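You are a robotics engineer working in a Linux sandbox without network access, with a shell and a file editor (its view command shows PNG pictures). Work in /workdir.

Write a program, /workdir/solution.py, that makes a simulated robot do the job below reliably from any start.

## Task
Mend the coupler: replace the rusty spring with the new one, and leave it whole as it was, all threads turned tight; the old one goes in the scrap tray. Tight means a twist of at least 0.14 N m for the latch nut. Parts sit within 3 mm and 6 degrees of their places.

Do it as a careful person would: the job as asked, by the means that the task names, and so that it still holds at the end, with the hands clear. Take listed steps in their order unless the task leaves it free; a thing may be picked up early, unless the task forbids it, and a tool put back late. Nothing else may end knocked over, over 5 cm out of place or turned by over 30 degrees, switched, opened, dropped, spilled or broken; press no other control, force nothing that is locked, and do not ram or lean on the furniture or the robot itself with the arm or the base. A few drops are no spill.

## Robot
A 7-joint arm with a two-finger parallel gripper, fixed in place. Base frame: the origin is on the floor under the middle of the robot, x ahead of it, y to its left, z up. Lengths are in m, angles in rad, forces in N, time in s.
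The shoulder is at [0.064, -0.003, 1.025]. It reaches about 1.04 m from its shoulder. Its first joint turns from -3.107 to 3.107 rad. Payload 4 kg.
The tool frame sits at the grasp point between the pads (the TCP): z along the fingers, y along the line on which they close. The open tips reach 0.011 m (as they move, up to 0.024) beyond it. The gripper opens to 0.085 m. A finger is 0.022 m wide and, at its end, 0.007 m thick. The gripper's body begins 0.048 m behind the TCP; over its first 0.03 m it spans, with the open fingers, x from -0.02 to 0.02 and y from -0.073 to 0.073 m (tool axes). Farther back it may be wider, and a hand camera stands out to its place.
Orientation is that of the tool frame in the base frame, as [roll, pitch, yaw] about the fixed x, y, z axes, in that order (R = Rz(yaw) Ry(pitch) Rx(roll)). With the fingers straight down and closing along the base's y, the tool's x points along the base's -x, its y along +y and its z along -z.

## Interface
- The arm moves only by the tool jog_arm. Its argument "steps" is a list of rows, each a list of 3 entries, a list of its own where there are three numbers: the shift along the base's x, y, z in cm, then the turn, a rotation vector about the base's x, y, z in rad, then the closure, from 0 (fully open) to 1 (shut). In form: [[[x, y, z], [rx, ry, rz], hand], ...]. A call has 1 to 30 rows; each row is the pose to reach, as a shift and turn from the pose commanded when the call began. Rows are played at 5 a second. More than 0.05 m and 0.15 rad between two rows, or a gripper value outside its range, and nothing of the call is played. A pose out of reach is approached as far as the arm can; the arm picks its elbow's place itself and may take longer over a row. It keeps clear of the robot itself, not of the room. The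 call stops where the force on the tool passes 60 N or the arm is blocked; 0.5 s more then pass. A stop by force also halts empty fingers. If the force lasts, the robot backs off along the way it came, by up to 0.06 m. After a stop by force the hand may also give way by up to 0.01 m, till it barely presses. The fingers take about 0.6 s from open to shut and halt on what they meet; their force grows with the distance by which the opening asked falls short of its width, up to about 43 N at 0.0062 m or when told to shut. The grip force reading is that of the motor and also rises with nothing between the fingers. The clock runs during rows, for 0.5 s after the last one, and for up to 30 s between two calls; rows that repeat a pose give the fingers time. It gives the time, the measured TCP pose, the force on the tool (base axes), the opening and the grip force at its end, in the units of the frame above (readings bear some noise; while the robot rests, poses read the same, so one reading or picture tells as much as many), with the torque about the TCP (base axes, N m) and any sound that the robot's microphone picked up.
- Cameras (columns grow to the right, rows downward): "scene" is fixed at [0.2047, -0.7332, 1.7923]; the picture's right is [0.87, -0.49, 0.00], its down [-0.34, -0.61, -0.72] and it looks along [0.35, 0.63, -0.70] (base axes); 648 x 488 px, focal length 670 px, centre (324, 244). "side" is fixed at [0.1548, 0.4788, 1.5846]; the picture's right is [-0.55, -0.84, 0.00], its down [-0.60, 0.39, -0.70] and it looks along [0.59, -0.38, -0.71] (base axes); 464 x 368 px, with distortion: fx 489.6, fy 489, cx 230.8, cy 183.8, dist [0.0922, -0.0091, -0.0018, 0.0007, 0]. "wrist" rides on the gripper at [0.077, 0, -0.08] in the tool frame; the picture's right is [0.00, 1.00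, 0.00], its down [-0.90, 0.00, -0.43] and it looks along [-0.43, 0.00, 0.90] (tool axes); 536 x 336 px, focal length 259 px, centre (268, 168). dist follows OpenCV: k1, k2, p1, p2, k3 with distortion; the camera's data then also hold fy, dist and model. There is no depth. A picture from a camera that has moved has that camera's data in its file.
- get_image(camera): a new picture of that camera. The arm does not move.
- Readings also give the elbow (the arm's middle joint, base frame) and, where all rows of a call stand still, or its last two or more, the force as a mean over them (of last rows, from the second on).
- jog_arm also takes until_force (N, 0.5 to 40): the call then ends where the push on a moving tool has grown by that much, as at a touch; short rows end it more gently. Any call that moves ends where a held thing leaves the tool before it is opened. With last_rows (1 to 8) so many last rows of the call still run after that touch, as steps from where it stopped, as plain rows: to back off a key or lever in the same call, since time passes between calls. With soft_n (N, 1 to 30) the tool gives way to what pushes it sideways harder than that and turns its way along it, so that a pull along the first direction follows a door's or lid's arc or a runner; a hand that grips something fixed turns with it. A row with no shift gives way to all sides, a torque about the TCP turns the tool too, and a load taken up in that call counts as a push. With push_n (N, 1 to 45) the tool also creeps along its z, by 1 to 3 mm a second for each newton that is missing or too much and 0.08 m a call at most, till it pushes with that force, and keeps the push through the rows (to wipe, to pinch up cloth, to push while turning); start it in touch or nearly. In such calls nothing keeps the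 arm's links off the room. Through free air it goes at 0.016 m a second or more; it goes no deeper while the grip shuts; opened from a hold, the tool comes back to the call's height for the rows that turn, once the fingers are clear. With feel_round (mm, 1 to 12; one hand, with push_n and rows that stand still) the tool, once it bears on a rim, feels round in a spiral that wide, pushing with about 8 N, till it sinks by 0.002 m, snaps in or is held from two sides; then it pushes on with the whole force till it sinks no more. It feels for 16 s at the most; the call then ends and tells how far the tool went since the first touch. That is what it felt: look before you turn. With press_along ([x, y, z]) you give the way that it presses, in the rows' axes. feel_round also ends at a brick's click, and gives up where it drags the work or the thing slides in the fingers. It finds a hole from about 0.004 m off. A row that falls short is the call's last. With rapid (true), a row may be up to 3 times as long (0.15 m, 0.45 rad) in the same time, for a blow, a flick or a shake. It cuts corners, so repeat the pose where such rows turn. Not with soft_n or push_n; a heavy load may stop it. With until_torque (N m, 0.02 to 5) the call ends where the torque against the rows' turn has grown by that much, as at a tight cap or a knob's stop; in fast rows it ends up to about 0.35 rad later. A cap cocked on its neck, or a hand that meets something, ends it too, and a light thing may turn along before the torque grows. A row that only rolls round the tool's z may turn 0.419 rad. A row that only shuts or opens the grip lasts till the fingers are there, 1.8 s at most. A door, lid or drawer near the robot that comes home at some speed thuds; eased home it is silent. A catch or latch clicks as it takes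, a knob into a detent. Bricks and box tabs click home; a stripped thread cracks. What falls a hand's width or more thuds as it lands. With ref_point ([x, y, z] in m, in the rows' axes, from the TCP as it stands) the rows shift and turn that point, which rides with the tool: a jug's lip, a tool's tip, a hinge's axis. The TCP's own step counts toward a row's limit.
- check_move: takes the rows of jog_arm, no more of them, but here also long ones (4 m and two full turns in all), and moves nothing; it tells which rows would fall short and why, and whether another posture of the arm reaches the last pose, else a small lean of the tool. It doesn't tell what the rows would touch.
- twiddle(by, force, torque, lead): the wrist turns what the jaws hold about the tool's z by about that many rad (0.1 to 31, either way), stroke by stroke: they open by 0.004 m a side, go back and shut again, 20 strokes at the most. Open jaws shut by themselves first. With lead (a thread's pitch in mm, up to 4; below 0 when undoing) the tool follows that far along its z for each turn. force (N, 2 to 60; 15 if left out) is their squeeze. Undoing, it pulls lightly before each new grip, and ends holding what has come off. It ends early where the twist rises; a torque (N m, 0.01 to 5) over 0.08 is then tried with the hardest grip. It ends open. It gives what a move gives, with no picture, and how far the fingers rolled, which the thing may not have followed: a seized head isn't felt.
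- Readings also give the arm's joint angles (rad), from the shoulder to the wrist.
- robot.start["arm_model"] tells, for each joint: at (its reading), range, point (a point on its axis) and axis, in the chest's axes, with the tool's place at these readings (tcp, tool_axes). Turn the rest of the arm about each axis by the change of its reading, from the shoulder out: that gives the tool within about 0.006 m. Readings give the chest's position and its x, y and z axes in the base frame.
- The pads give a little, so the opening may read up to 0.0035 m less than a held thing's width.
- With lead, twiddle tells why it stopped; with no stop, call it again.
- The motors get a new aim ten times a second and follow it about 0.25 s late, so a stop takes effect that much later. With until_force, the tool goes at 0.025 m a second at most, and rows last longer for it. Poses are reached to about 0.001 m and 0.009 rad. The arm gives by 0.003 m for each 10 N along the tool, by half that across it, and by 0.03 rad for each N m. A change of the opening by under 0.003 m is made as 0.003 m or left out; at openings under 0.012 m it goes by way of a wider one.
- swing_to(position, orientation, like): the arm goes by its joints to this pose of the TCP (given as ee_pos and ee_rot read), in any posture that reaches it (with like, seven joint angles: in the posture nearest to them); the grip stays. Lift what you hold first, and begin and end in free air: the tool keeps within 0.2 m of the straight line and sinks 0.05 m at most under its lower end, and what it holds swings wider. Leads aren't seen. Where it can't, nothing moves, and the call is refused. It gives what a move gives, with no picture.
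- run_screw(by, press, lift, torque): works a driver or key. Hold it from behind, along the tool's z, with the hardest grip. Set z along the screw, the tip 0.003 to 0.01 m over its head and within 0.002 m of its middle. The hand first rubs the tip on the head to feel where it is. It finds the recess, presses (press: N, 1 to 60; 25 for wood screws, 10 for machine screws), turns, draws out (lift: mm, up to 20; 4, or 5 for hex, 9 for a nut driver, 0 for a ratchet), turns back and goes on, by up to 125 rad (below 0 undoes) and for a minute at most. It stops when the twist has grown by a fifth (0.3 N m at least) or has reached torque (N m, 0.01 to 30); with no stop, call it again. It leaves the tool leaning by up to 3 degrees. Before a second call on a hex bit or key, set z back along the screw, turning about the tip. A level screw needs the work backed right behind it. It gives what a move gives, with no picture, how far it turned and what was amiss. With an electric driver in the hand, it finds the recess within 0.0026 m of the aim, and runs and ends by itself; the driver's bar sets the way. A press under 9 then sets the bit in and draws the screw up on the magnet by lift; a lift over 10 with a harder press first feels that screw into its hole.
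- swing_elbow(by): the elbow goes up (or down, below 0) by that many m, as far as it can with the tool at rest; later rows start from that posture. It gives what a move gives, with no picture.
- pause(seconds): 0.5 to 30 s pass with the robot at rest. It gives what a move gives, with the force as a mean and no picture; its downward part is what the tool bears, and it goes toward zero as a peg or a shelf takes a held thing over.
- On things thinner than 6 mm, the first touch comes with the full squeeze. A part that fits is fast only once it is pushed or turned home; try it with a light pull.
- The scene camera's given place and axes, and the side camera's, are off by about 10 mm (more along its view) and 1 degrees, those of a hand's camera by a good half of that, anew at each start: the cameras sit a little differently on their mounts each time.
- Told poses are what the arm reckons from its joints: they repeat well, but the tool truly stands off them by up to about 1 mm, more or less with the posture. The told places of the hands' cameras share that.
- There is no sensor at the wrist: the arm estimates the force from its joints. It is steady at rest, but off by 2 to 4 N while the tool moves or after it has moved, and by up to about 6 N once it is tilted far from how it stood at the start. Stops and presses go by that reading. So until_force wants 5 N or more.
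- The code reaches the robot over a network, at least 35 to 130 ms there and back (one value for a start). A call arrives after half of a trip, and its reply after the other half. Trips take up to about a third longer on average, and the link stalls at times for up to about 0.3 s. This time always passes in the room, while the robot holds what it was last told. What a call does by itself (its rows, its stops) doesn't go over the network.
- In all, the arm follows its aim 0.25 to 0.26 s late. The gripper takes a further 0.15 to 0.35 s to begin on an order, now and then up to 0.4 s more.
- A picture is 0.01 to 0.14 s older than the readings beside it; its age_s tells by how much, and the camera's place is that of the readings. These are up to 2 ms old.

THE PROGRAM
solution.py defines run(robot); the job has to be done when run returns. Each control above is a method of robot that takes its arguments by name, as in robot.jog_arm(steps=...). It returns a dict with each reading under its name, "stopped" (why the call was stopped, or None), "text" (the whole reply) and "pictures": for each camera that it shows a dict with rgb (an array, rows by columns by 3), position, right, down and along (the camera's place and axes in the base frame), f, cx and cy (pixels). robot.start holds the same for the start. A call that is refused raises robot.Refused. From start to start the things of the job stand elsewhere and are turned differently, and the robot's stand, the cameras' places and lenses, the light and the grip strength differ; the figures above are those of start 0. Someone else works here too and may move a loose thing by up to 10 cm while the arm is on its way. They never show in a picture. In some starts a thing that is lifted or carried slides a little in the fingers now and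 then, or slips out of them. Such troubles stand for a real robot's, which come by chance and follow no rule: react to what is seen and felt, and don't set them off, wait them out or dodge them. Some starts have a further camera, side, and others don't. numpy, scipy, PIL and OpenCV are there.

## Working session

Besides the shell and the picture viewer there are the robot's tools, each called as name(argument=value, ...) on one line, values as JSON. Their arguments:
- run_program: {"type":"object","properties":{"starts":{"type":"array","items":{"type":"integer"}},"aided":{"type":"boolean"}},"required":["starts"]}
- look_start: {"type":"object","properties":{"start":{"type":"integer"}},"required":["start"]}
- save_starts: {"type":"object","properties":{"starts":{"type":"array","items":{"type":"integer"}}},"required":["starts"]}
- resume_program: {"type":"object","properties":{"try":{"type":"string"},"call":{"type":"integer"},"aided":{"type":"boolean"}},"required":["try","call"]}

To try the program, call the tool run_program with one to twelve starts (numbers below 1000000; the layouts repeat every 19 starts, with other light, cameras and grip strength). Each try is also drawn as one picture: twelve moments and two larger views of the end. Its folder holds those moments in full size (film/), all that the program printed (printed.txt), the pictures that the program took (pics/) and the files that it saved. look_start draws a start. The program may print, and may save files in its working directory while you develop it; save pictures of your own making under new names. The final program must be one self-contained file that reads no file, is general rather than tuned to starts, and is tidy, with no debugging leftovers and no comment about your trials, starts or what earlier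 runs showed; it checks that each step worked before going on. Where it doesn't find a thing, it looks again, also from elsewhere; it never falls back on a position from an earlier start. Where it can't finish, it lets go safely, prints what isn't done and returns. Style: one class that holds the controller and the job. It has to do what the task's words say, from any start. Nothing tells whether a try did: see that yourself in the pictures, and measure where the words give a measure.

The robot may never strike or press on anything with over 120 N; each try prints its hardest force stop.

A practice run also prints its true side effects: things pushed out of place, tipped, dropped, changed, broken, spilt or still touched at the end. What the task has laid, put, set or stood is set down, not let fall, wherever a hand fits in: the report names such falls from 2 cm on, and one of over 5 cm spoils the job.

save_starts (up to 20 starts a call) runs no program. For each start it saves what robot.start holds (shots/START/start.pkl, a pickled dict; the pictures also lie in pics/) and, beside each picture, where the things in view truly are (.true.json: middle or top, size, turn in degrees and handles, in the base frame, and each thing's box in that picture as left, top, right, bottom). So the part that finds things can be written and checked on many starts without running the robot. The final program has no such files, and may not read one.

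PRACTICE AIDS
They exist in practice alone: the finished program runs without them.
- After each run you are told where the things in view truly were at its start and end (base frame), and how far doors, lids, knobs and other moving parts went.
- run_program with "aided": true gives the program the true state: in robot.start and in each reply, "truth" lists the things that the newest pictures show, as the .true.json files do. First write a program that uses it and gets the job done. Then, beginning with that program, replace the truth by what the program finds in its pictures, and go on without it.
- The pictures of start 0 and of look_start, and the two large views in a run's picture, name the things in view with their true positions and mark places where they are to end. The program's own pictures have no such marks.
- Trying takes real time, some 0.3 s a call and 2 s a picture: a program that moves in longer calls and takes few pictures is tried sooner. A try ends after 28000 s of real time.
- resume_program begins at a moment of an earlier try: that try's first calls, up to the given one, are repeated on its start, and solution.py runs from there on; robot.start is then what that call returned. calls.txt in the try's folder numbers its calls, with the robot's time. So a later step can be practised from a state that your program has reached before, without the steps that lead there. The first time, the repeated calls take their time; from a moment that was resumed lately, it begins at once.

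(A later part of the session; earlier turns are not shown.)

View /workdir/v/a.png

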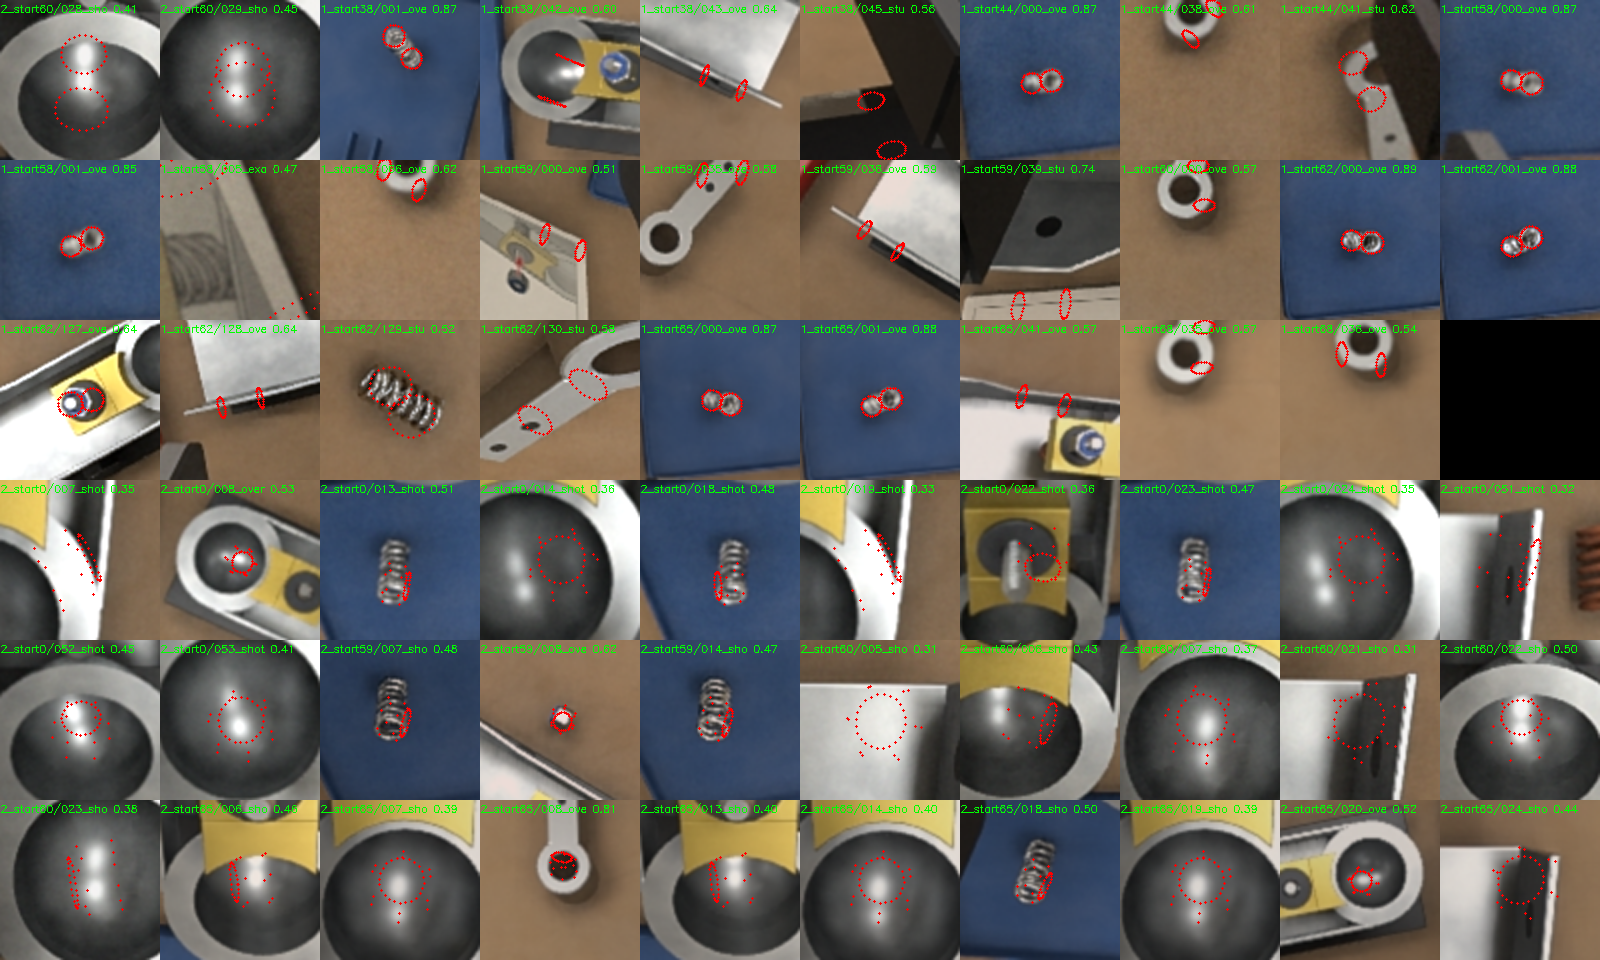

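```bash
cd /workdir && wc -l src/*.py dev/*.py && cat src/a_head.py
```

```text
   285 src/a_head.py
   373 src/b_vision.py
   598 src/c_job.py
    84 dev/base.py
    17 dev/cs.py
    23 dev/e1.py
    30 dev/e2.py
    24 dev/e3.py
    24 dev/e4.py
    23 dev/e5.py
    55 dev/e6.py
    14 dev/ev.py
    22 dev/lib.py
    18 dev/mont.py
    23 dev/t1.py
    12 dev/t10.py
     7 dev/t11.py
    27 dev/t12.py
    12 dev/t13.py
    10 dev/t14.py
    17 dev/t15.py
    34 dev/t16.py
    32 dev/t2.py
    30 dev/t3.py
    16 dev/t4.py
    31 dev/t5.py
     8 dev/t6.py
    13 dev/t7.py
    22 dev/t8.py
     3 dev/t9.py
    78 dev/wrap.py
    15 dev/x1.py
    19 dev/x2.py
    60 dev/x3.py
  2059 total
"""Mend the ball coupler: swap its rusty latch spring for the new one.

On the coupler's stud sit, from the bottom up: spring, clamp, washer, nut. The stud's frame has its
origin on top of the stud and its x toward the coupler's tail. A part's frame has its origin in the
middle of its hole, on its underside.
"""
import functools
import math
from types import SimpleNamespace

import cv2
import numpy as np
from scipy.ndimage import distance_transform_edt, map_coordinates
from scipy.optimize import least_squares
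from scipy.spatial.transform import Rotation

MM = 0.001
UP = np.array([0.0, 0.0, 1.0])

# The arm: its shoulder, the hand's length from the wrist to the TCP, and how far the wrist may go.
SHOULDER = np.array([0.06, 0.0, 1.025])
HAND_LENGTH = 0.3095
WRIST_REACH = 0.72
FULL_OPENING = 85 * MM
FINGER_WIDTH = 22 * MM
# How far the hand may tilt about its closing line near the bench, with its camera down and up.
LEAST_TILT, MOST_TILT = -0.62, 1.0
# How far a part may slide in the fingers without being lost.
SLIDE = 10 * MM

# The bench's height is a first guess that a touch on the stud corrects.
BENCH_Z = 0.740
BENCH_COLOUR = np.array([137.5, 110.0, 82.0])
STUD_TOP = 117 * MM
TRAY_FLOOR = 4 * MM
# A nut that is not yet screwed on rests this far below the stud's top.
THREAD_START = -9 * MM
PITCH_MM = 1.5
TIGHT_TORQUE = 0.3

# Each part's size, where its underside sits below the stud's top, and how far above its underside the fingertips grip it.
PARTS = {
    "old spring": SimpleNamespace(width=17.6 * MM, height=34 * MM, seat=-67 * MM, grip=18 * MM, opening=30 * MM),
    "new spring": SimpleNamespace(width=17.6 * MM, height=34 * MM, seat=-67 * MM, grip=18 * MM, opening=32 * MM),
    "clamp": SimpleNamespace(width=38 * MM, height=12 * MM, seat=-33 * MM, grip=1 * MM, opening=50 * MM),
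    "washer": SimpleNamespace(width=30 * MM, height=3 * MM, seat=-21 * MM, grip=0.5 * MM, opening=42 * MM),
    "nut": SimpleNamespace(width=19 * MM, height=14 * MM, seat=-18 * MM, grip=1 * MM, opening=32 * MM),
}

# The coupler as boxes (lower and upper corner, mm, in the stud's frame): base plate, cup, channel floor, walls, stud.
COUPLER = np.array([[[-111, -55, -117], [146, 55, -106]], [[-96, -37, -106], [-21, 37, -35]], [[-21, -38, -106], [150, 38, -67]],
                    [[-58, -38, -67], [45, -33, -35]], [[-58, 33, -67], [45, 38, -35]],
                    [[45, -38, -67], [150, -33, -13]], [[45, 33, -67], [150, 38, -13]], [[-5, -5, -67], [5, 5, 0]]]) * MM
# Where a part can come to rest on the coupler (mm): from x, to x, half width, level. These are the cup, the channel and the base plate.
LEDGES = np.array([[-80, -36, 22, -58], [-21, 150, 33, -67], [-111, 146, 55, -106]]) * MM


# ---------------------------------------------------------------- geometry
def wrap(angle, period=2 * math.pi):
    return (angle + period / 2) % period - period / 2


def heading(angle):
    return np.array([math.cos(angle), math.sin(angle), 0.0])


def bearing(point):
    """The direction of a point as seen from the shoulder."""
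    return math.atan2(point[1] - SHOULDER[1], point[0] - SHOULDER[0])


def apart(one, other):
    """Level distance between points."""
    return np.linalg.norm((np.asarray(one) - other)[..., :2], axis=-1)


def at(point, z):
    return np.array([point[0], point[1], z])


def turn(vector):
    return Rotation.from_rotvec(vector).as_matrix()


def turn_between(start, end):
    return Rotation.from_matrix(end[:3, :3] @ start[:3, :3].T).as_rotvec()


def swing(start, end):
    """The shortest rotation vector from one unit vector to another."""
    axis = np.cross(start, end)
    size = np.linalg.norm(axis)
    return axis / size * math.atan2(size, start @ end) if size > 1e-9 else np.zeros(3)


def frame(position, axes=None):
    pose = np.eye(4)
    pose[:3, 3] = position
    if axes is not None:
        pose[:3, :3] = axes
    return pose


def upright(position, yaw=0.0):
    return frame(position, turn(UP * yaw))


def shifted(pose, shift):
    return frame(shift) @ pose


def raised(pose, z):
    return frame(at(pose[:3, 3], z), pose[:3, :3])


def nudge(pose, step):
    """The pose after a shift and a turn (six numbers) in its own axes."""
    return pose @ frame(step[:3], turn(step[3:]))


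def carry(pose, points):
    return np.asarray(points) @ pose[:3, :3].T + pose[:3, 3]


def yaw_of(pose):
    return math.atan2(pose[1, 0], pose[0, 0])


def box_corners(xs, ys, zs):
    return np.array([[x, y, z] for x in xs for y in ys for z in zs])


def circle(radius, z, count=24):
    angles = np.arange(count) * 2 * math.pi / count
    return np.stack([radius * np.cos(angles), radius * np.sin(angles), np.full(count, z)], 1)


def cylinder(radius, low, high):
    return np.vstack([circle(radius, low), circle(radius, high)])


# ---------------------------------------------------------------- the hand
def tool_pose(position, azimuth, lean=(0.0, 0.0, 0.0)):
    """Fingers down with the camera toward `azimuth`, then leant by a rotation vector."""
    c, s = math.cos(azimuth), math.sin(azimuth)
    return frame(position, turn(lean) @ np.array([[c, s, 0.0], [s, -c, 0.0], [0.0, 0.0, -1.0]]))


def tilted(tool, tilt):
    """The tool pose turned about its closing line, so that the camera goes up."""
    return nudge(tool, [0, 0, 0, 0, tilt, 0])


def tilt_of(tool):
    return math.asin(tool[2, 0])


def azimuth_and_lean(tool):
    lean = swing(-UP, tool[:3, 2])
    return yaw_of(turn(-lean) @ tool[:3, :3]), lean


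def outward_lean(position, angle):
    return np.cross(-UP, heading(bearing(position))) * angle


def wrist_of(tool):
    return tool[:3, 3] - HAND_LENGTH * tool[:3, 2]


def reachable(tool, shifts=0.0):
    return np.linalg.norm(wrist_of(tool) + shifts - SHOULDER, axis=-1) <= WRIST_REACH


def within_reach(tool):
    """The same tool pose, leant outward about the TCP as far as the arm needs."""
    for angle in np.arange(0, 1.0, 0.01):
        leant = frame(tool[:3, 3], turn(outward_lean(tool[:3, 3], angle)) @ tool[:3, :3])
        if reachable(leant):
            break
    return leant


def tip_reach(opening):
    """How far the fingertips stand beyond the TCP."""
    return MM * float(np.interp(opening / MM, [0, 15, 25, 35, 45, 60, 85], [24.5, 24.6, 24.3, 23.4, 22.2, 19.2, 11.3]))


def finger_solids(tool, opening):
    """Boxes that enclose the fingers as the hand camera sees them."""
    half, tip = opening / 2, tip_reach(opening)
    boxes = []
    for side in (-1, 1):
        boxes.append(box_corners((-13 * MM, 13 * MM), (side * (half - MM), side * (half + 9 * MM)), (tip - 40 * MM, tip + 2 * MM)))
        boxes.append(box_corners((-15 * MM, 15 * MM), (side * half, side * (half + 18 * MM)), (tip - 50 * MM, tip - 9 * MM)))
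        boxes.append(box_corners((-21 * MM, 21 * MM), (side * (half - 4 * MM), side * (half + 45 * MM)), (-70 * MM, tip - 39 * MM)))
    return [carry(tool, box) for box in boxes]


@functools.cache
def hand_points(opening):
    """Points on the fingers and their way as they shut, the gripper's body, the camera and the wrist, in the tool frame."""
    half, tip = opening / 2 / MM, tip_reach(opening) / MM
    sections = np.array([(-78, 30, 64 + 0.22 * half), (-63, 20, 58 + 0.37 * half), (-48, 20, 50 + 0.54 * half), (-33, 19, 41 + 0.7 * half),
                         (tip - 42, 15, half + 22), (tip - 26, 13, half + 16), (tip - 12, 12, half + 14), (tip, 11, half + 7)])
    points = [box_corners((60, 88), np.linspace(-45, 45, 5), (-72,)), box_corners((100, -68), (-45, 0, 45), (-97,))]
    points += [circle(50, z, 12) for z in (-105, -150, -200, -250, -310, -350)]
    for z in np.linspace(-78, tip, 18):
        x, y = (np.interp(z, sections[:, 0], sections[:, k]) for k in (1, 2))
        ys = np.linspace(half - 5, y, 4 if z > -20 else 7)
        points.append(box_corners(np.linspace(-x, x, 5), [*ys, *-ys], (z,)))
    return np.vstack(points) * MM


# ---------------------------------------------------------------- the parts
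def solid(part):
    """The corners of a part's convex hull."""
    size = PARTS[part]
    if part == "clamp":
        return box_corners((-37 * MM, 18 * MM), (-19 * MM, 19 * MM), (0, size.height))
    if part == "nut":
        return np.vstack([circle(10.97 * MM, 0, 6), circle(10.97 * MM, 10.8 * MM, 6), circle(8 * MM, size.height)])
    return cylinder(size.width / 2, 0, size.height)


def middle(part, pose):
    return carry(pose, UP * PARTS[part].height / 2)


def lowest(part, pose):
    return carry(pose, solid(part))[:, 2].min()


def resting_poses(part, place):
    """The ways in which a part can rest on a level surface, with its middle over this place."""
    ways = [(0.0, 0.0)]
    if "spring" in part:
        ways += [(math.pi / 2, yaw) for yaw in np.arange(18) * math.pi / 18]
    if part == "nut":
        ways = [(pitch, yaw) for pitch in (0.0, math.pi) for yaw in np.arange(4) * math.pi / 12]
        ways += [(math.pi / 2, yaw) for yaw in np.arange(24) * math.pi / 12]
    poses = [frame(np.zeros(3), Rotation.from_euler("zyz", [math.pi / 2, pitch, yaw]).as_matrix()) for pitch, yaw in ways]
    return [shifted(pose, place - at(middle(part, pose), lowest(part, pose))) for pose in poses]


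def opening_for(part, pose, tool):
    """The opening at which the fingers just pass a resting part."""
    across = carry(np.linalg.inv(tool) @ pose, solid(part))[:, 1]
    return min(round(2 * np.abs(across).max() + 11 * MM, 3), FULL_OPENING)


def standing(pose):
    return abs(pose[2, 2]) > 0.9


def right_way_up(part, pose):
    return pose[2, 2] > 0.9 or (standing(pose) and part not in ("nut", "clamp"))


def grip_pose(part, pose, azimuth, tilt=0.0, side=0.0):
    """The tool pose that grips a resting part, which then sits `side` along the tool's x."""
    rise = middle(part, pose)[2] - lowest(part, pose) - (PARTS[part].grip if standing(pose) else 1 * MM)
    depth = (rise - (FINGER_WIDTH / 2 + side * np.sign(tilt)) * abs(math.sin(tilt))) / math.cos(tilt)
    return tilted(tool_pose(middle(part, pose), azimuth), tilt) @ frame([-side, 0, depth - tip_reach(PARTS[part].width)])


def placing_pose(part, hold, place, azimuth, tilt):
    """The tool pose at which a held part, or else a fingertip, meets the surface at `place`."""
    tool = tilted(tool_pose(np.zeros(3), azimuth), tilt)
    tips = carry(tool, box_corners((-FINGER_WIDTH / 2, FINGER_WIDTH / 2), (0,), (tip_reach(PARTS[part].width),)))
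    return shifted(tool, place - at(middle(part, tool @ hold), min(lowest(part, tool @ hold), tips[:, 2].min())))


def righting_tilt(part, hold, tilt):
    """The tilt that gives a part, gripped at `tilt`, a quarter turn toward upright; `tilt` itself where none does."""
    turned = float(np.clip(tilt - math.copysign(math.pi / 2, tilt), LEAST_TILT, MOST_TILT))
    before, after = ((tilted(tool_pose(np.zeros(3), 0.0), angle) @ hold)[2, 2] for angle in (tilt, turned))
    gain = after - before if part == "nut" else abs(after) - abs(before)
    return turned if abs(turned - tilt) > 1.39 and gain > 0.5 else tilt


def turning_grips(part, pose, azimuths):
    """The grips, with the camera toward one of these azimuths, from which a fallen part can be turned toward upright."""
    grips = [grip_pose(part, pose, azimuth, tilt, -math.copysign(3 * MM, tilt)) for azimuth in azimuths for tilt in (-0.57, -0.42, 0.8, 0.95)]
    return [tool for tool in grips if righting_tilt(part, np.linalg.inv(tool) @ pose, tilt_of(tool)) != tilt_of(tool)]
```

```bash
cd /workdir && cat src/b_vision.py
```

```text
# ---------------------------------------------------------------- pictures
def colour_gains(picture):
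    """Factors on red, green and blue that give the bench top its usual colour."""
    r, g, b = cv2.split(picture["rgb"].astype(np.float32))
    bench = (r > 1.1 * g) & (r < 1.45 * g) & (b < 0.87 * g) & (b > 0.62 * g) & (g > 40)
    return BENCH_COLOUR / np.median(picture["rgb"][bench], axis=0) if bench.mean() > 0.04 else np.ones(3)


def make_view(picture, gains):
    """A picture with its colours balanced and its lens straightened."""
    rgb = cv2.GaussianBlur((picture["rgb"] * gains).astype(np.float32), (0, 0), 0.6)
    lens = np.array([[picture["f"], 0, picture["cx"]], [0, picture.get("fy", picture["f"]), picture["cy"]], [0, 0, 1.0]])
    if np.any(picture.get("dist", 0)):
        rgb = cv2.undistort(rgb, lens, np.asarray(picture["dist"], float))
    axes = Rotation.from_matrix(np.stack([picture[k] for k in ("right", "down", "along")], 1)).as_matrix()
    return SimpleNamespace(rgb=rgb, lens=lens, pose=frame(picture["position"], axes), hidden=np.zeros(rgb.shape[:2], np.uint8))


def project(view, points, pose=None):
    pose = view.pose if pose is None else pose
    local = (np.asarray(points) - pose[:3, 3]) @ pose[:3, :3]
    return (local / np.maximum(local[..., 2:], 1e-3) @ view.lens.T)[..., :2]


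def on_level(view, pixels, z):
    """Where the rays through these pixels meet a level plane."""
    pixels = np.asarray(pixels, float)
    rays = np.concatenate([pixels, np.ones_like(pixels[..., :1])], -1) @ np.linalg.inv(view.lens).T @ view.pose[:3, :3].T
    return view.pose[:3, 3] + rays * ((z - view.pose[2, 3]) / np.minimum(rays[..., 2:], -1e-3))


def shade(view, solids):
    """Mask of the pixels that these convex solids (arrays of corners) cover."""
    mask = np.zeros(view.hidden.shape, np.uint8)
    for corners in solids:
        cv2.fillConvexPoly(mask, cv2.convexHull(np.clip(project(view, corners), -2000, 2000).round().astype(np.int32)), 1)
    return mask


def plan_view(view, image, centre, half, pixel):
    """Resample an image onto the level square round `centre`; rows run along y, columns along x."""
    steps = np.arange(-round(half / pixel), round(half / pixel) + 1) * pixel
    xs, ys = np.meshgrid(steps, steps)
    points = centre + np.stack([xs, ys, np.zeros_like(xs)], -1)
    pixels = project(view, points).astype(np.float32)
    return cv2.remap(image.astype(np.float32), pixels, None, cv2.INTER_LINEAR), points


def opened(mask, size):
    """A mask without its parts that are narrower than `size` pixels."""
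    return cv2.morphologyEx(mask.astype(np.uint8), cv2.MORPH_OPEN, cv2.getStructuringElement(cv2.MORPH_ELLIPSE, (size, size))) > 0


def closed(image):
    return cv2.morphologyEx(image, cv2.MORPH_CLOSE, np.ones((3, 3)))


def tint(view, name):
    """How strongly each pixel shows a colour, from 0 to 1, whatever its brightness."""
    r, g, b = cv2.split(view.rgb)
    level = g + 8
    if name == "brass":
        value = ((2 * g - r - b) / level - 0.08) / 0.12 * (r > 0.92 * g)
    elif name == "blue":
        value = ((b - r) / (b + r + 16) - 0.08) / 0.1
    elif name == "red":
        value = ((r + b - 2 * g) / level - 0.25) / 0.2 * (r > 1.3 * b) * (g - b < 0.17 * (r - b))
    elif name == "rust":
        value = ((r - g) / level - 0.32) / 0.14 * (g - b > 0.17 * (r - b))
    elif name == "grey":
        value = (0.26 - np.hypot(r - g, b - g) / level) / 0.12
    else:
        value = (0.2 - np.hypot(r - 1.25 * g, b - 0.745 * g) / level) / 0.1 * (g > 45) * (g < 175)
    return np.clip(value, 0, 1) * (view.hidden == 0)


def contrast(view, part):
    """An image, linear in colour, that is higher on the part than round it."""
    r, g, b = cv2.split(view.rgb)
    if part == "clamp":
        return np.maximum(2 * g - r - b, 0)
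    if part == "nut":
        return np.maximum(b - r, 0)
    if part == "new spring":
        return closed(-np.abs(b - r))
    if part == "old spring":
        return closed(40 * tint(view, "rust"))
    return -np.abs(b - r)


# ---------------------------------------------------------------- outlines
def round_wall(radius, low, high, count=36):
    """Samples of a wall as rows of x, y, outward x, outward y, lower z, upper z."""
    out = circle(1.0, 0.0, count)[:, :2]
    return np.hstack([out * radius, out, np.tile([low, high], (count, 1))])


def clamp_wall():
    rows = [[17.6, y, 1, 0, 0, 12] for y in np.linspace(-16, 16, 13)]
    for side in (-1, 1):
        rows += [[x, side * 18.8, 0, side, 0, 12] for x in np.linspace(-33, 15, 15)]
    rows += [[-54 + 24.7 * math.cos(a), 24.7 * math.sin(a), -math.cos(a), -math.sin(a), 0, 12] for a in np.linspace(-0.6, 0.6, 11)]
    return np.array(rows) * [MM, MM, 1, 1, MM, MM]


# Of the nut, its blue collar is tracked.
WALL = {"clamp": clamp_wall(), "washer": round_wall(14.5 * MM, 0, 3 * MM), "nut": round_wall(7.95 * MM, 10.8 * MM, 14 * MM),
        "new spring": round_wall(8.85 * MM, 0.7 * MM, 33.3 * MM), "old spring": round_wall(8.85 * MM, 0.7 * MM, 33.3 * MM)}
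# What shows of the assembled latch, by height over the clamp's underside, and what hides parts of it.
STACK = [("clamp", 0.0), ("washer", 12 * MM), ("nut", 15 * MM)]
STACK_SOLIDS = [cylinder(12 * MM, 15 * MM, 27 * MM), cylinder(9.5 * MM, 27 * MM, 30 * MM), cylinder(6 * MM, 20 * MM, 34 * MM)]


def outline(view, part, pose):
    """Points on the part's silhouette in its own frame, and the outline's direction at each."""
    eye = carry(np.linalg.inv(pose), view.pose[:3, 3])
    wall = WALL[part]
    facing = np.sum((eye[:2] - wall[:, :2]) * wall[:, 2:4], 1) > 0
    points = np.column_stack([wall[:, :2], np.where(facing, wall[:, 4], wall[:, 5])])
    along = np.column_stack([-wall[:, 3], wall[:, 2], np.zeros(len(wall))])
    for k in np.flatnonzero(facing != np.roll(facing, 1)) if "spring" in part else ():
        points = np.vstack([points, [[*wall[k, :2], z] for z in np.linspace(*wall[k, 4:], 10)]])
        along = np.vstack([along, np.tile(-UP if facing[k] else UP, (10, 1))])
    if part != "clamp":
        return points, along
    # The clamp's flanks and nose mirror dark things, so their lower edges cannot be trusted.
    usable = ~facing | (wall[:, 2] > 0.99)
    return points[usable], along[usable]


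def find_edges(view, image, pose, points, along, reach, blind):
    """For outline points, the nearest place across the outline where the image falls off."""
    pixels = project(view, carry(pose, points))
    tangent = project(view, carry(pose, points + 0.1 * MM * along)) - pixels
    normal = np.column_stack([-tangent[:, 1], tangent[:, 0]]) / np.linalg.norm(tangent, axis=1)[:, None]
    offsets = np.arange(-reach - 1.5, reach + 1.51, 0.5)
    probes = (pixels[:, None] + normal[:, None] * offsets[:, None]).transpose(2, 0, 1)[::-1]
    profile = map_coordinates(image, probes, order=1, mode="nearest")
    fall = profile[:, :-4] - profile[:, 4:]
    offsets = offsets[2:-2]
    best = 1 + np.argmax((fall * np.exp(-0.5 * (offsets / (reach + 1)) ** 2))[:, 1:-1], 1)
    before, peak, after = (fall[np.arange(len(best)), best + k] for k in (-1, 0, 1))
    offset = offsets[best] + 0.5 * np.clip((after - before) / (2 * np.maximum(2 * peak - before - after, 1e-3)), -1, 1)
    seen = map_coordinates(blind, probes[:, :, len(offsets) // 2 + 2], order=0, cval=1) == 0
    good = seen & (peak > 7)
    return SimpleNamespace(points=points[good], pixels=(pixels + normal * offset[:, None])[good], normals=normal[good], visible=int(seen.sum()))


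def edge_errors(view, edges, pose, camera=None):
    return np.sum((project(view, carry(pose, edges.points), camera) - edges.pixels) * edges.normals, 1)


def fit_outline(view, parts, pose, spread, solids=(), reaches=(6, 3, 2)):
    """Fit a rigid stack, given as (part, height over the stack's frame) pairs, to the edges in a view.

    `spread` is how far each of the pose's six numbers may be off. `solids` are corner arrays in the
    stack's frame that hide all parts but the nut. Returns the pose, the share of the outline that was
    found, and the edges.
    """
    images = {part: contrast(view, part) for part, _ in parts}
    spread = np.asarray(spread, float)
    step = np.zeros(6)
    for reach in reaches:
        now = nudge(pose, step * spread)
        covered = view.hidden | shade(view, [carry(now, corners) for corners in solids])
        found = []
        for part, lift in parts:
            points, along = outline(view, part, now @ frame(UP * lift))
            found.append(find_edges(view, images[part], now, points + UP * lift, along, reach, view.hidden if part == "nut" else covered))
        edges = SimpleNamespace(**{key: np.vstack([getattr(one, key) for one in found]) for key in ("points", "pixels", "normals")})
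        step = least_squares(lambda x: np.append(edge_errors(view, edges, nudge(pose, x * spread)), 0.7 * x), step,
                             loss="soft_l1", f_scale=0.5, max_nfev=12).x
    pose = nudge(pose, step * spread)
    share = np.sum(np.abs(edge_errors(view, edges, pose)) < 1.0) / max(sum(one.visible for one in found), 12)
    return pose, share, edges


# ---------------------------------------------------------------- finding things
def blobs(mask, points, smallest, largest):
    """Middles and masks of the patches of a plan view whose area lies in a range."""
    cell = (points[0, 1, 0] - points[0, 0, 0]) ** 2
    count, labels, stats, _ = cv2.connectedComponentsWithStats(mask.astype(np.uint8))
    return [(points[labels == k].mean(0), labels == k) for k in range(1, count) if smallest < stats[k, cv2.CC_STAT_AREA] * cell < largest]


def coupler_candidates(view, bench_z):
    """Brass patches of the clamp's size that lie amid steel, with bench top farther round; best first."""
    centre = np.array([0.2, 0.0, bench_z + STUD_TOP + PARTS["washer"].seat])
    brass, points = plan_view(view, tint(view, "brass"), centre, 0.9, 3 * MM)
    grey, bench = (plan_view(view, tint(view, name), centre, 0.9, 3 * MM)[0] for name in ("grey", "bench"))
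    ranked = []
    for place, patch in blobs(closed(brass) > 0.5, points, 400e-6, 4500e-6):
        away = np.linalg.norm(points - place, axis=2)
        area = brass[patch].sum() * (3 * MM) ** 2
        ranked.append((min(area / 1200e-6, 1) * grey[(away > 0.03) & (away < 0.05)].mean() * bench[(away > 0.09) & (away < 0.14)].mean(), place))
    return [place for score, place in sorted(ranked, key=lambda item: -item[0]) if score > 0.02]


def match_clamp(view, centre, half):
    """The upright clamp's likeliest pose in a square, and a score up to 1."""
    pixel = 1.5 * MM
    brass, points = plan_view(view, tint(view, "brass"), centre + UP * PARTS["clamp"].height, half, pixel)
    xs, ys = np.meshgrid(*[np.arange(-34, 35) * pixel / MM] * 2)
    best = (-1.0, None)
    for yaw in np.arange(48) * math.pi / 24:
        x, y = xs * math.cos(yaw) + ys * math.sin(yaw), ys * math.cos(yaw) - xs * math.sin(yaw)
        body = (x < 18) & (x > -37) & (abs(y) < 19) & (np.hypot(x + 54, y) > 24.7)
        face = body & (np.hypot(x, y) > 15)
        rim = (~body & (x < 28) & (x > -45) & (abs(y) < 27)) | (np.hypot(x, y) < 13)
        score = cv2.filter2D(brass, -1, (face / face.sum() - rim / rim.sum()).astype(np.float32), borderType=cv2.BORDER_CONSTANT)
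        peak = np.unravel_index(np.argmax(score), score.shape)
        if score[peak] > best[0]:
            best = (float(score[peak]), upright(at(points[peak], centre[2]), yaw))
    return best[1], best[0]


def find_stack(view, guess, half):
    """The assembled latch's pose and edges in a square round a guess of the clamp's place, or None."""
    pose, score = match_clamp(view, guess, half)
    pose, share, edges = fit_outline(view, STACK, pose, [5 * MM, 5 * MM, 5 * MM, 0.02, 0.02, 0.15], STACK_SOLIDS)
    return SimpleNamespace(pose=pose, edges=edges) if score > 0.45 and share > 0.6 else None


def find_tray(view, bench_z):
    """Middle, yaw and half sides of the red tray's rim, or None where it isn't seen whole."""
    for contour in cv2.findContours((tint(view, "red") > 0.5).astype(np.uint8), cv2.RETR_EXTERNAL, cv2.CHAIN_APPROX_SIMPLE)[0]:
        centre, sides, angle = cv2.minAreaRect(on_level(view, contour[:, 0], bench_z + 22 * MM)[:, :2].astype(np.float32))
        if 0.115 < min(sides) < 0.145 and 0.145 < max(sides) < 0.18:
            return SimpleNamespace(pose=upright(at(centre, bench_z + TRAY_FLOOR), math.radians(angle)), half=np.array(sides) / 2)
    return None


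def pixels_per_metre(view, point):
    return view.lens[0, 0] / max((point - view.pose[:3, 3]) @ view.pose[:3, 2], 0.05)


def edge_field(rgb):
    """The edges of a picture as cosine and sine of twice their angle, and as a strength that levels off at 1."""
    gx, gy = (cv2.Sobel(rgb, cv2.CV_32F, *order) / 8 for order in ((1, 0), (0, 1)))
    xx, yy, xy = (gx * gx).mean(2), (gy * gy).mean(2), (gx * gy).mean(2)
    return np.dstack([xx - yy, 2 * xy, xx + yy]) / (xx + yy + (1.5 + 0.025 * rgb.mean(2)) ** 2)[..., None]


def cues(view, part, steel, scale):
    """The layers in which a part is matched, and a map of where to try that; `steel` masks the coupler."""
    edges = edge_field(view.rgb) * (view.hidden == 0)[..., None]
    mean = cv2.GaussianBlur(edges, (0, 0), 6 * MM * scale)
    knotty = mean[..., 2] - np.hypot(mean[..., 0], mean[..., 1])
    if part in ("nut", "washer"):
        return np.dstack([edges[..., :2], tint(view, "blue")]), knotty
    if part == "new spring":
        green = view.rgb[..., 1]
        rough = cv2.morphologyEx(green, cv2.MORPH_GRADIENT, np.ones((3, 3))) / (cv2.blur(green, (5, 5)) + 20)
        plain = cv2.dilate(np.maximum(tint(view, "rust"), tint(view, "brass")), np.ones((3, 3))) * (steel > 0)
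        layer = np.where(steel > 0, np.clip((rough - 0.1) / 0.15, 0, 1) * (view.hidden == 0) * (1 - plain), tint(view, "grey"))
    else:
        layer = tint(view, "rust" if part == "old spring" else "brass")
    size = 2 * round(1.6 * MM * scale) + 1
    layer = cv2.morphologyEx(layer.astype(np.float32), cv2.MORPH_CLOSE, np.ones((size, size)))
    return layer[..., None], np.minimum(cv2.GaussianBlur(layer, (0, 0), 6 * MM * scale), knotty)


def template(view, part, pose, corner, size):
    """Weights on the layers of `cues` for a part at this pose, in a square of the picture, and the score without any cue."""
    canvas = np.zeros((size, size, 3), np.uint8)

    def fill(points, colour):
        pixels = cv2.convexHull((16 * (project(view, carry(pose, points)) - corner)).round().astype(np.int32))
        cv2.fillConvexPoly(canvas, pixels, colour, cv2.LINE_AA, 4)

    fill(solid(part), (255, 255, 255))
    inside = canvas[..., 0] > 200
    if "spring" in part:
        away = distance_transform_edt(~inside) / pixels_per_metre(view, pose[:3, 3])
        ring = (away > MM) & (away < 7 * MM)
        return (inside / max(inside.sum(), 1) - ring / max(ring.sum(), 1))[..., None], 0.0
    eye = carry(np.linalg.inv(pose), view.pose[:3, 3])
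    height = PARTS[part].height
    if part == "nut":
        canvas[:] = 0
        hexagon, collar = solid(part)[:12], cylinder(8 * MM, 10.8 * MM, height)
        fill(collar, (0, 0, 255))
        fill(hexagon, (255, 255, 255))
        for k in range(6):
            if eye @ heading((k + 0.5) * math.pi / 3) > 9.5 * MM:
                fill(hexagon[[k, (k + 1) % 6, k + 6, (k + 1) % 6 + 6]], (60 + 50 * (k % 3),) * 3)
        if eye[2] > 10.8 * MM:
            fill(collar, (0, 0, 255))
    if not 0 < eye[2] < height:
        fill(circle(5.7 * MM, height * (eye[2] > 0)), (0, 0, 0))
    picture = cv2.GaussianBlur(canvas.astype(np.float32), (0, 0), 0.6)
    edges = edge_field(picture / 8)
    blue = (picture[..., 2] - picture[..., 0]) / 255
    weight = 0.8 / max(inside.sum(), 1)
    return np.dstack([1.4 * edges[..., :2] / max(edges[..., 2].sum(), 1), weight * (3 * blue - inside)]), -weight * blue.sum()


def match(view, layers, part, poses, reach):
    """Of these poses, each slid on its level by up to `reach`, the one that suits the layers best, and a score up to about 1."""
    centre = middle(part, poses[0])
    if part == "clamp":
        return match_clamp(view, at(centre, poses[0][2, 3]), 0.06 + reach)
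    scale = pixels_per_metre(view, centre)
    half, margin = math.ceil(0.032 * scale), math.ceil(reach * scale)
    corner = project(view, centre).round() - half
    size = 2 * (half + margin) + 1
    window = cv2.warpAffine(layers.astype(np.float32), np.hstack([np.eye(2), margin - corner[:, None]]), (size, size))
    best = (-math.inf, None)
    for pose in poses:
        weights, base = template(view, part, pose, corner, 2 * half + 1)
        _, score, _, shift = cv2.minMaxLoc(cv2.matchTemplate(window, weights.astype(np.float32), cv2.TM_CCORR))
        place = middle(part, pose)
        found = shifted(pose, on_level(view, project(view, place) + shift - margin, place[2]) - place)
        best = max(best, (score + base, found), key=lambda item: item[0])
    return best[1], best[0]


def peaks(image, spacing, least):
    """Pixels at which an image is highest within `spacing` pixels, highest first."""
    size = 2 * int(spacing) + 1
    rows, columns = np.nonzero((image >= cv2.dilate(image, np.ones((size, size)))) & (image > least))
    return np.column_stack([columns, rows])[np.argsort(-image[rows, columns])]


# ---------------------------------------------------------------- hand camera calibration
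def pad_outline(opening):
    """The inner and rear edges of the two grey fingertips, in the tool frame, and their directions."""
    rear = tip_reach(opening) - 38.8 * MM
    points, along = [], []
    for side in (-1, 1):
        points += [[11 * MM, side * (opening / 2 + 2 * MM), rear + z * MM] for z in np.linspace(4, 34, 12)]
        points += [[11 * MM, side * (opening / 2 + y * MM), rear] for y in np.linspace(3.2, 6.2, 5)]
        along += [[0, 0, -side]] * 12 + [[0, 1, 0]] * 5
    return np.array(points), np.array(along, float)


def find_pads(views):
    """Edges of the open fingertips in each view, after a search over the camera's shift on its mount."""
    points, along = pad_outline(views[0].opening)
    inward = np.where(along[:, 1:2] > 0, [0, 0, 1], np.sign(points[:, 1:2]) * [0, 1, 0]) * 1.4 * MM
    shifts = np.stack(np.meshgrid(*[np.arange(-20, 21) * MM] * 3), -1).reshape(-1, 1, 3)
    score = np.inf
    for view in views:
        grey, dark = (map_coordinates(view.rgb[..., 1], project(view, carry(view.tool, points + way * inward - shifts), view.told).T[::-1],
                                      order=0, mode="nearest").T for way in (1, -1))
        score = np.minimum(score, np.clip((grey - dark) / (grey + dark + 10), -0.1, 0.25) * (dark < 80))
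    shift = shifts[np.argmax(score.mean(1)), 0]
    found = []
    for view in views:
        moved = SimpleNamespace(lens=view.lens, pose=frame(view.told[:3, 3] + view.tool[:3, :3] @ shift, view.told[:3, :3]))
        found.append(find_edges(moved, 2 * view.rgb[..., 1], view.tool, points, along, 4, 0 * view.hidden))
    return found


def calibrate(views, stack_edges, stack, height_spread):
    """The camera's error on its mount, the stack's pose and the misfit in pixels, from views in like postures."""
    pads = find_pads(views)
    scale = np.array([MM] * 3 + [0.01] * 3)

    def misfit(x):
        pose = upright(stack[:3, 3] + x[6:9] * MM, yaw_of(stack) + x[9] * 0.01)
        rows = []
        for view, on_stack, on_pads in zip(views, stack_edges, pads):
            camera = nudge(view.told, x[:6] * scale)
            rows += [edge_errors(view, on_stack, pose, camera), edge_errors(view, on_pads, view.tool, camera)]
        return np.concatenate(rows + [x[:3] / 12, x[3:6] / 1.2, x[8:9] * MM / height_spread])

    fit = least_squares(misfit, np.zeros(10), loss="soft_l1", f_scale=0.5)
    pose = upright(stack[:3, 3] + fit.x[6:9] * MM, yaw_of(stack) + fit.x[9] * 0.01)
    enough = min(len(edges.points) for edges in pads) >= 20
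    return fit.x[:6] * scale, pose, float(np.percentile(np.abs(fit.fun), 75)) if enough else math.inf
```

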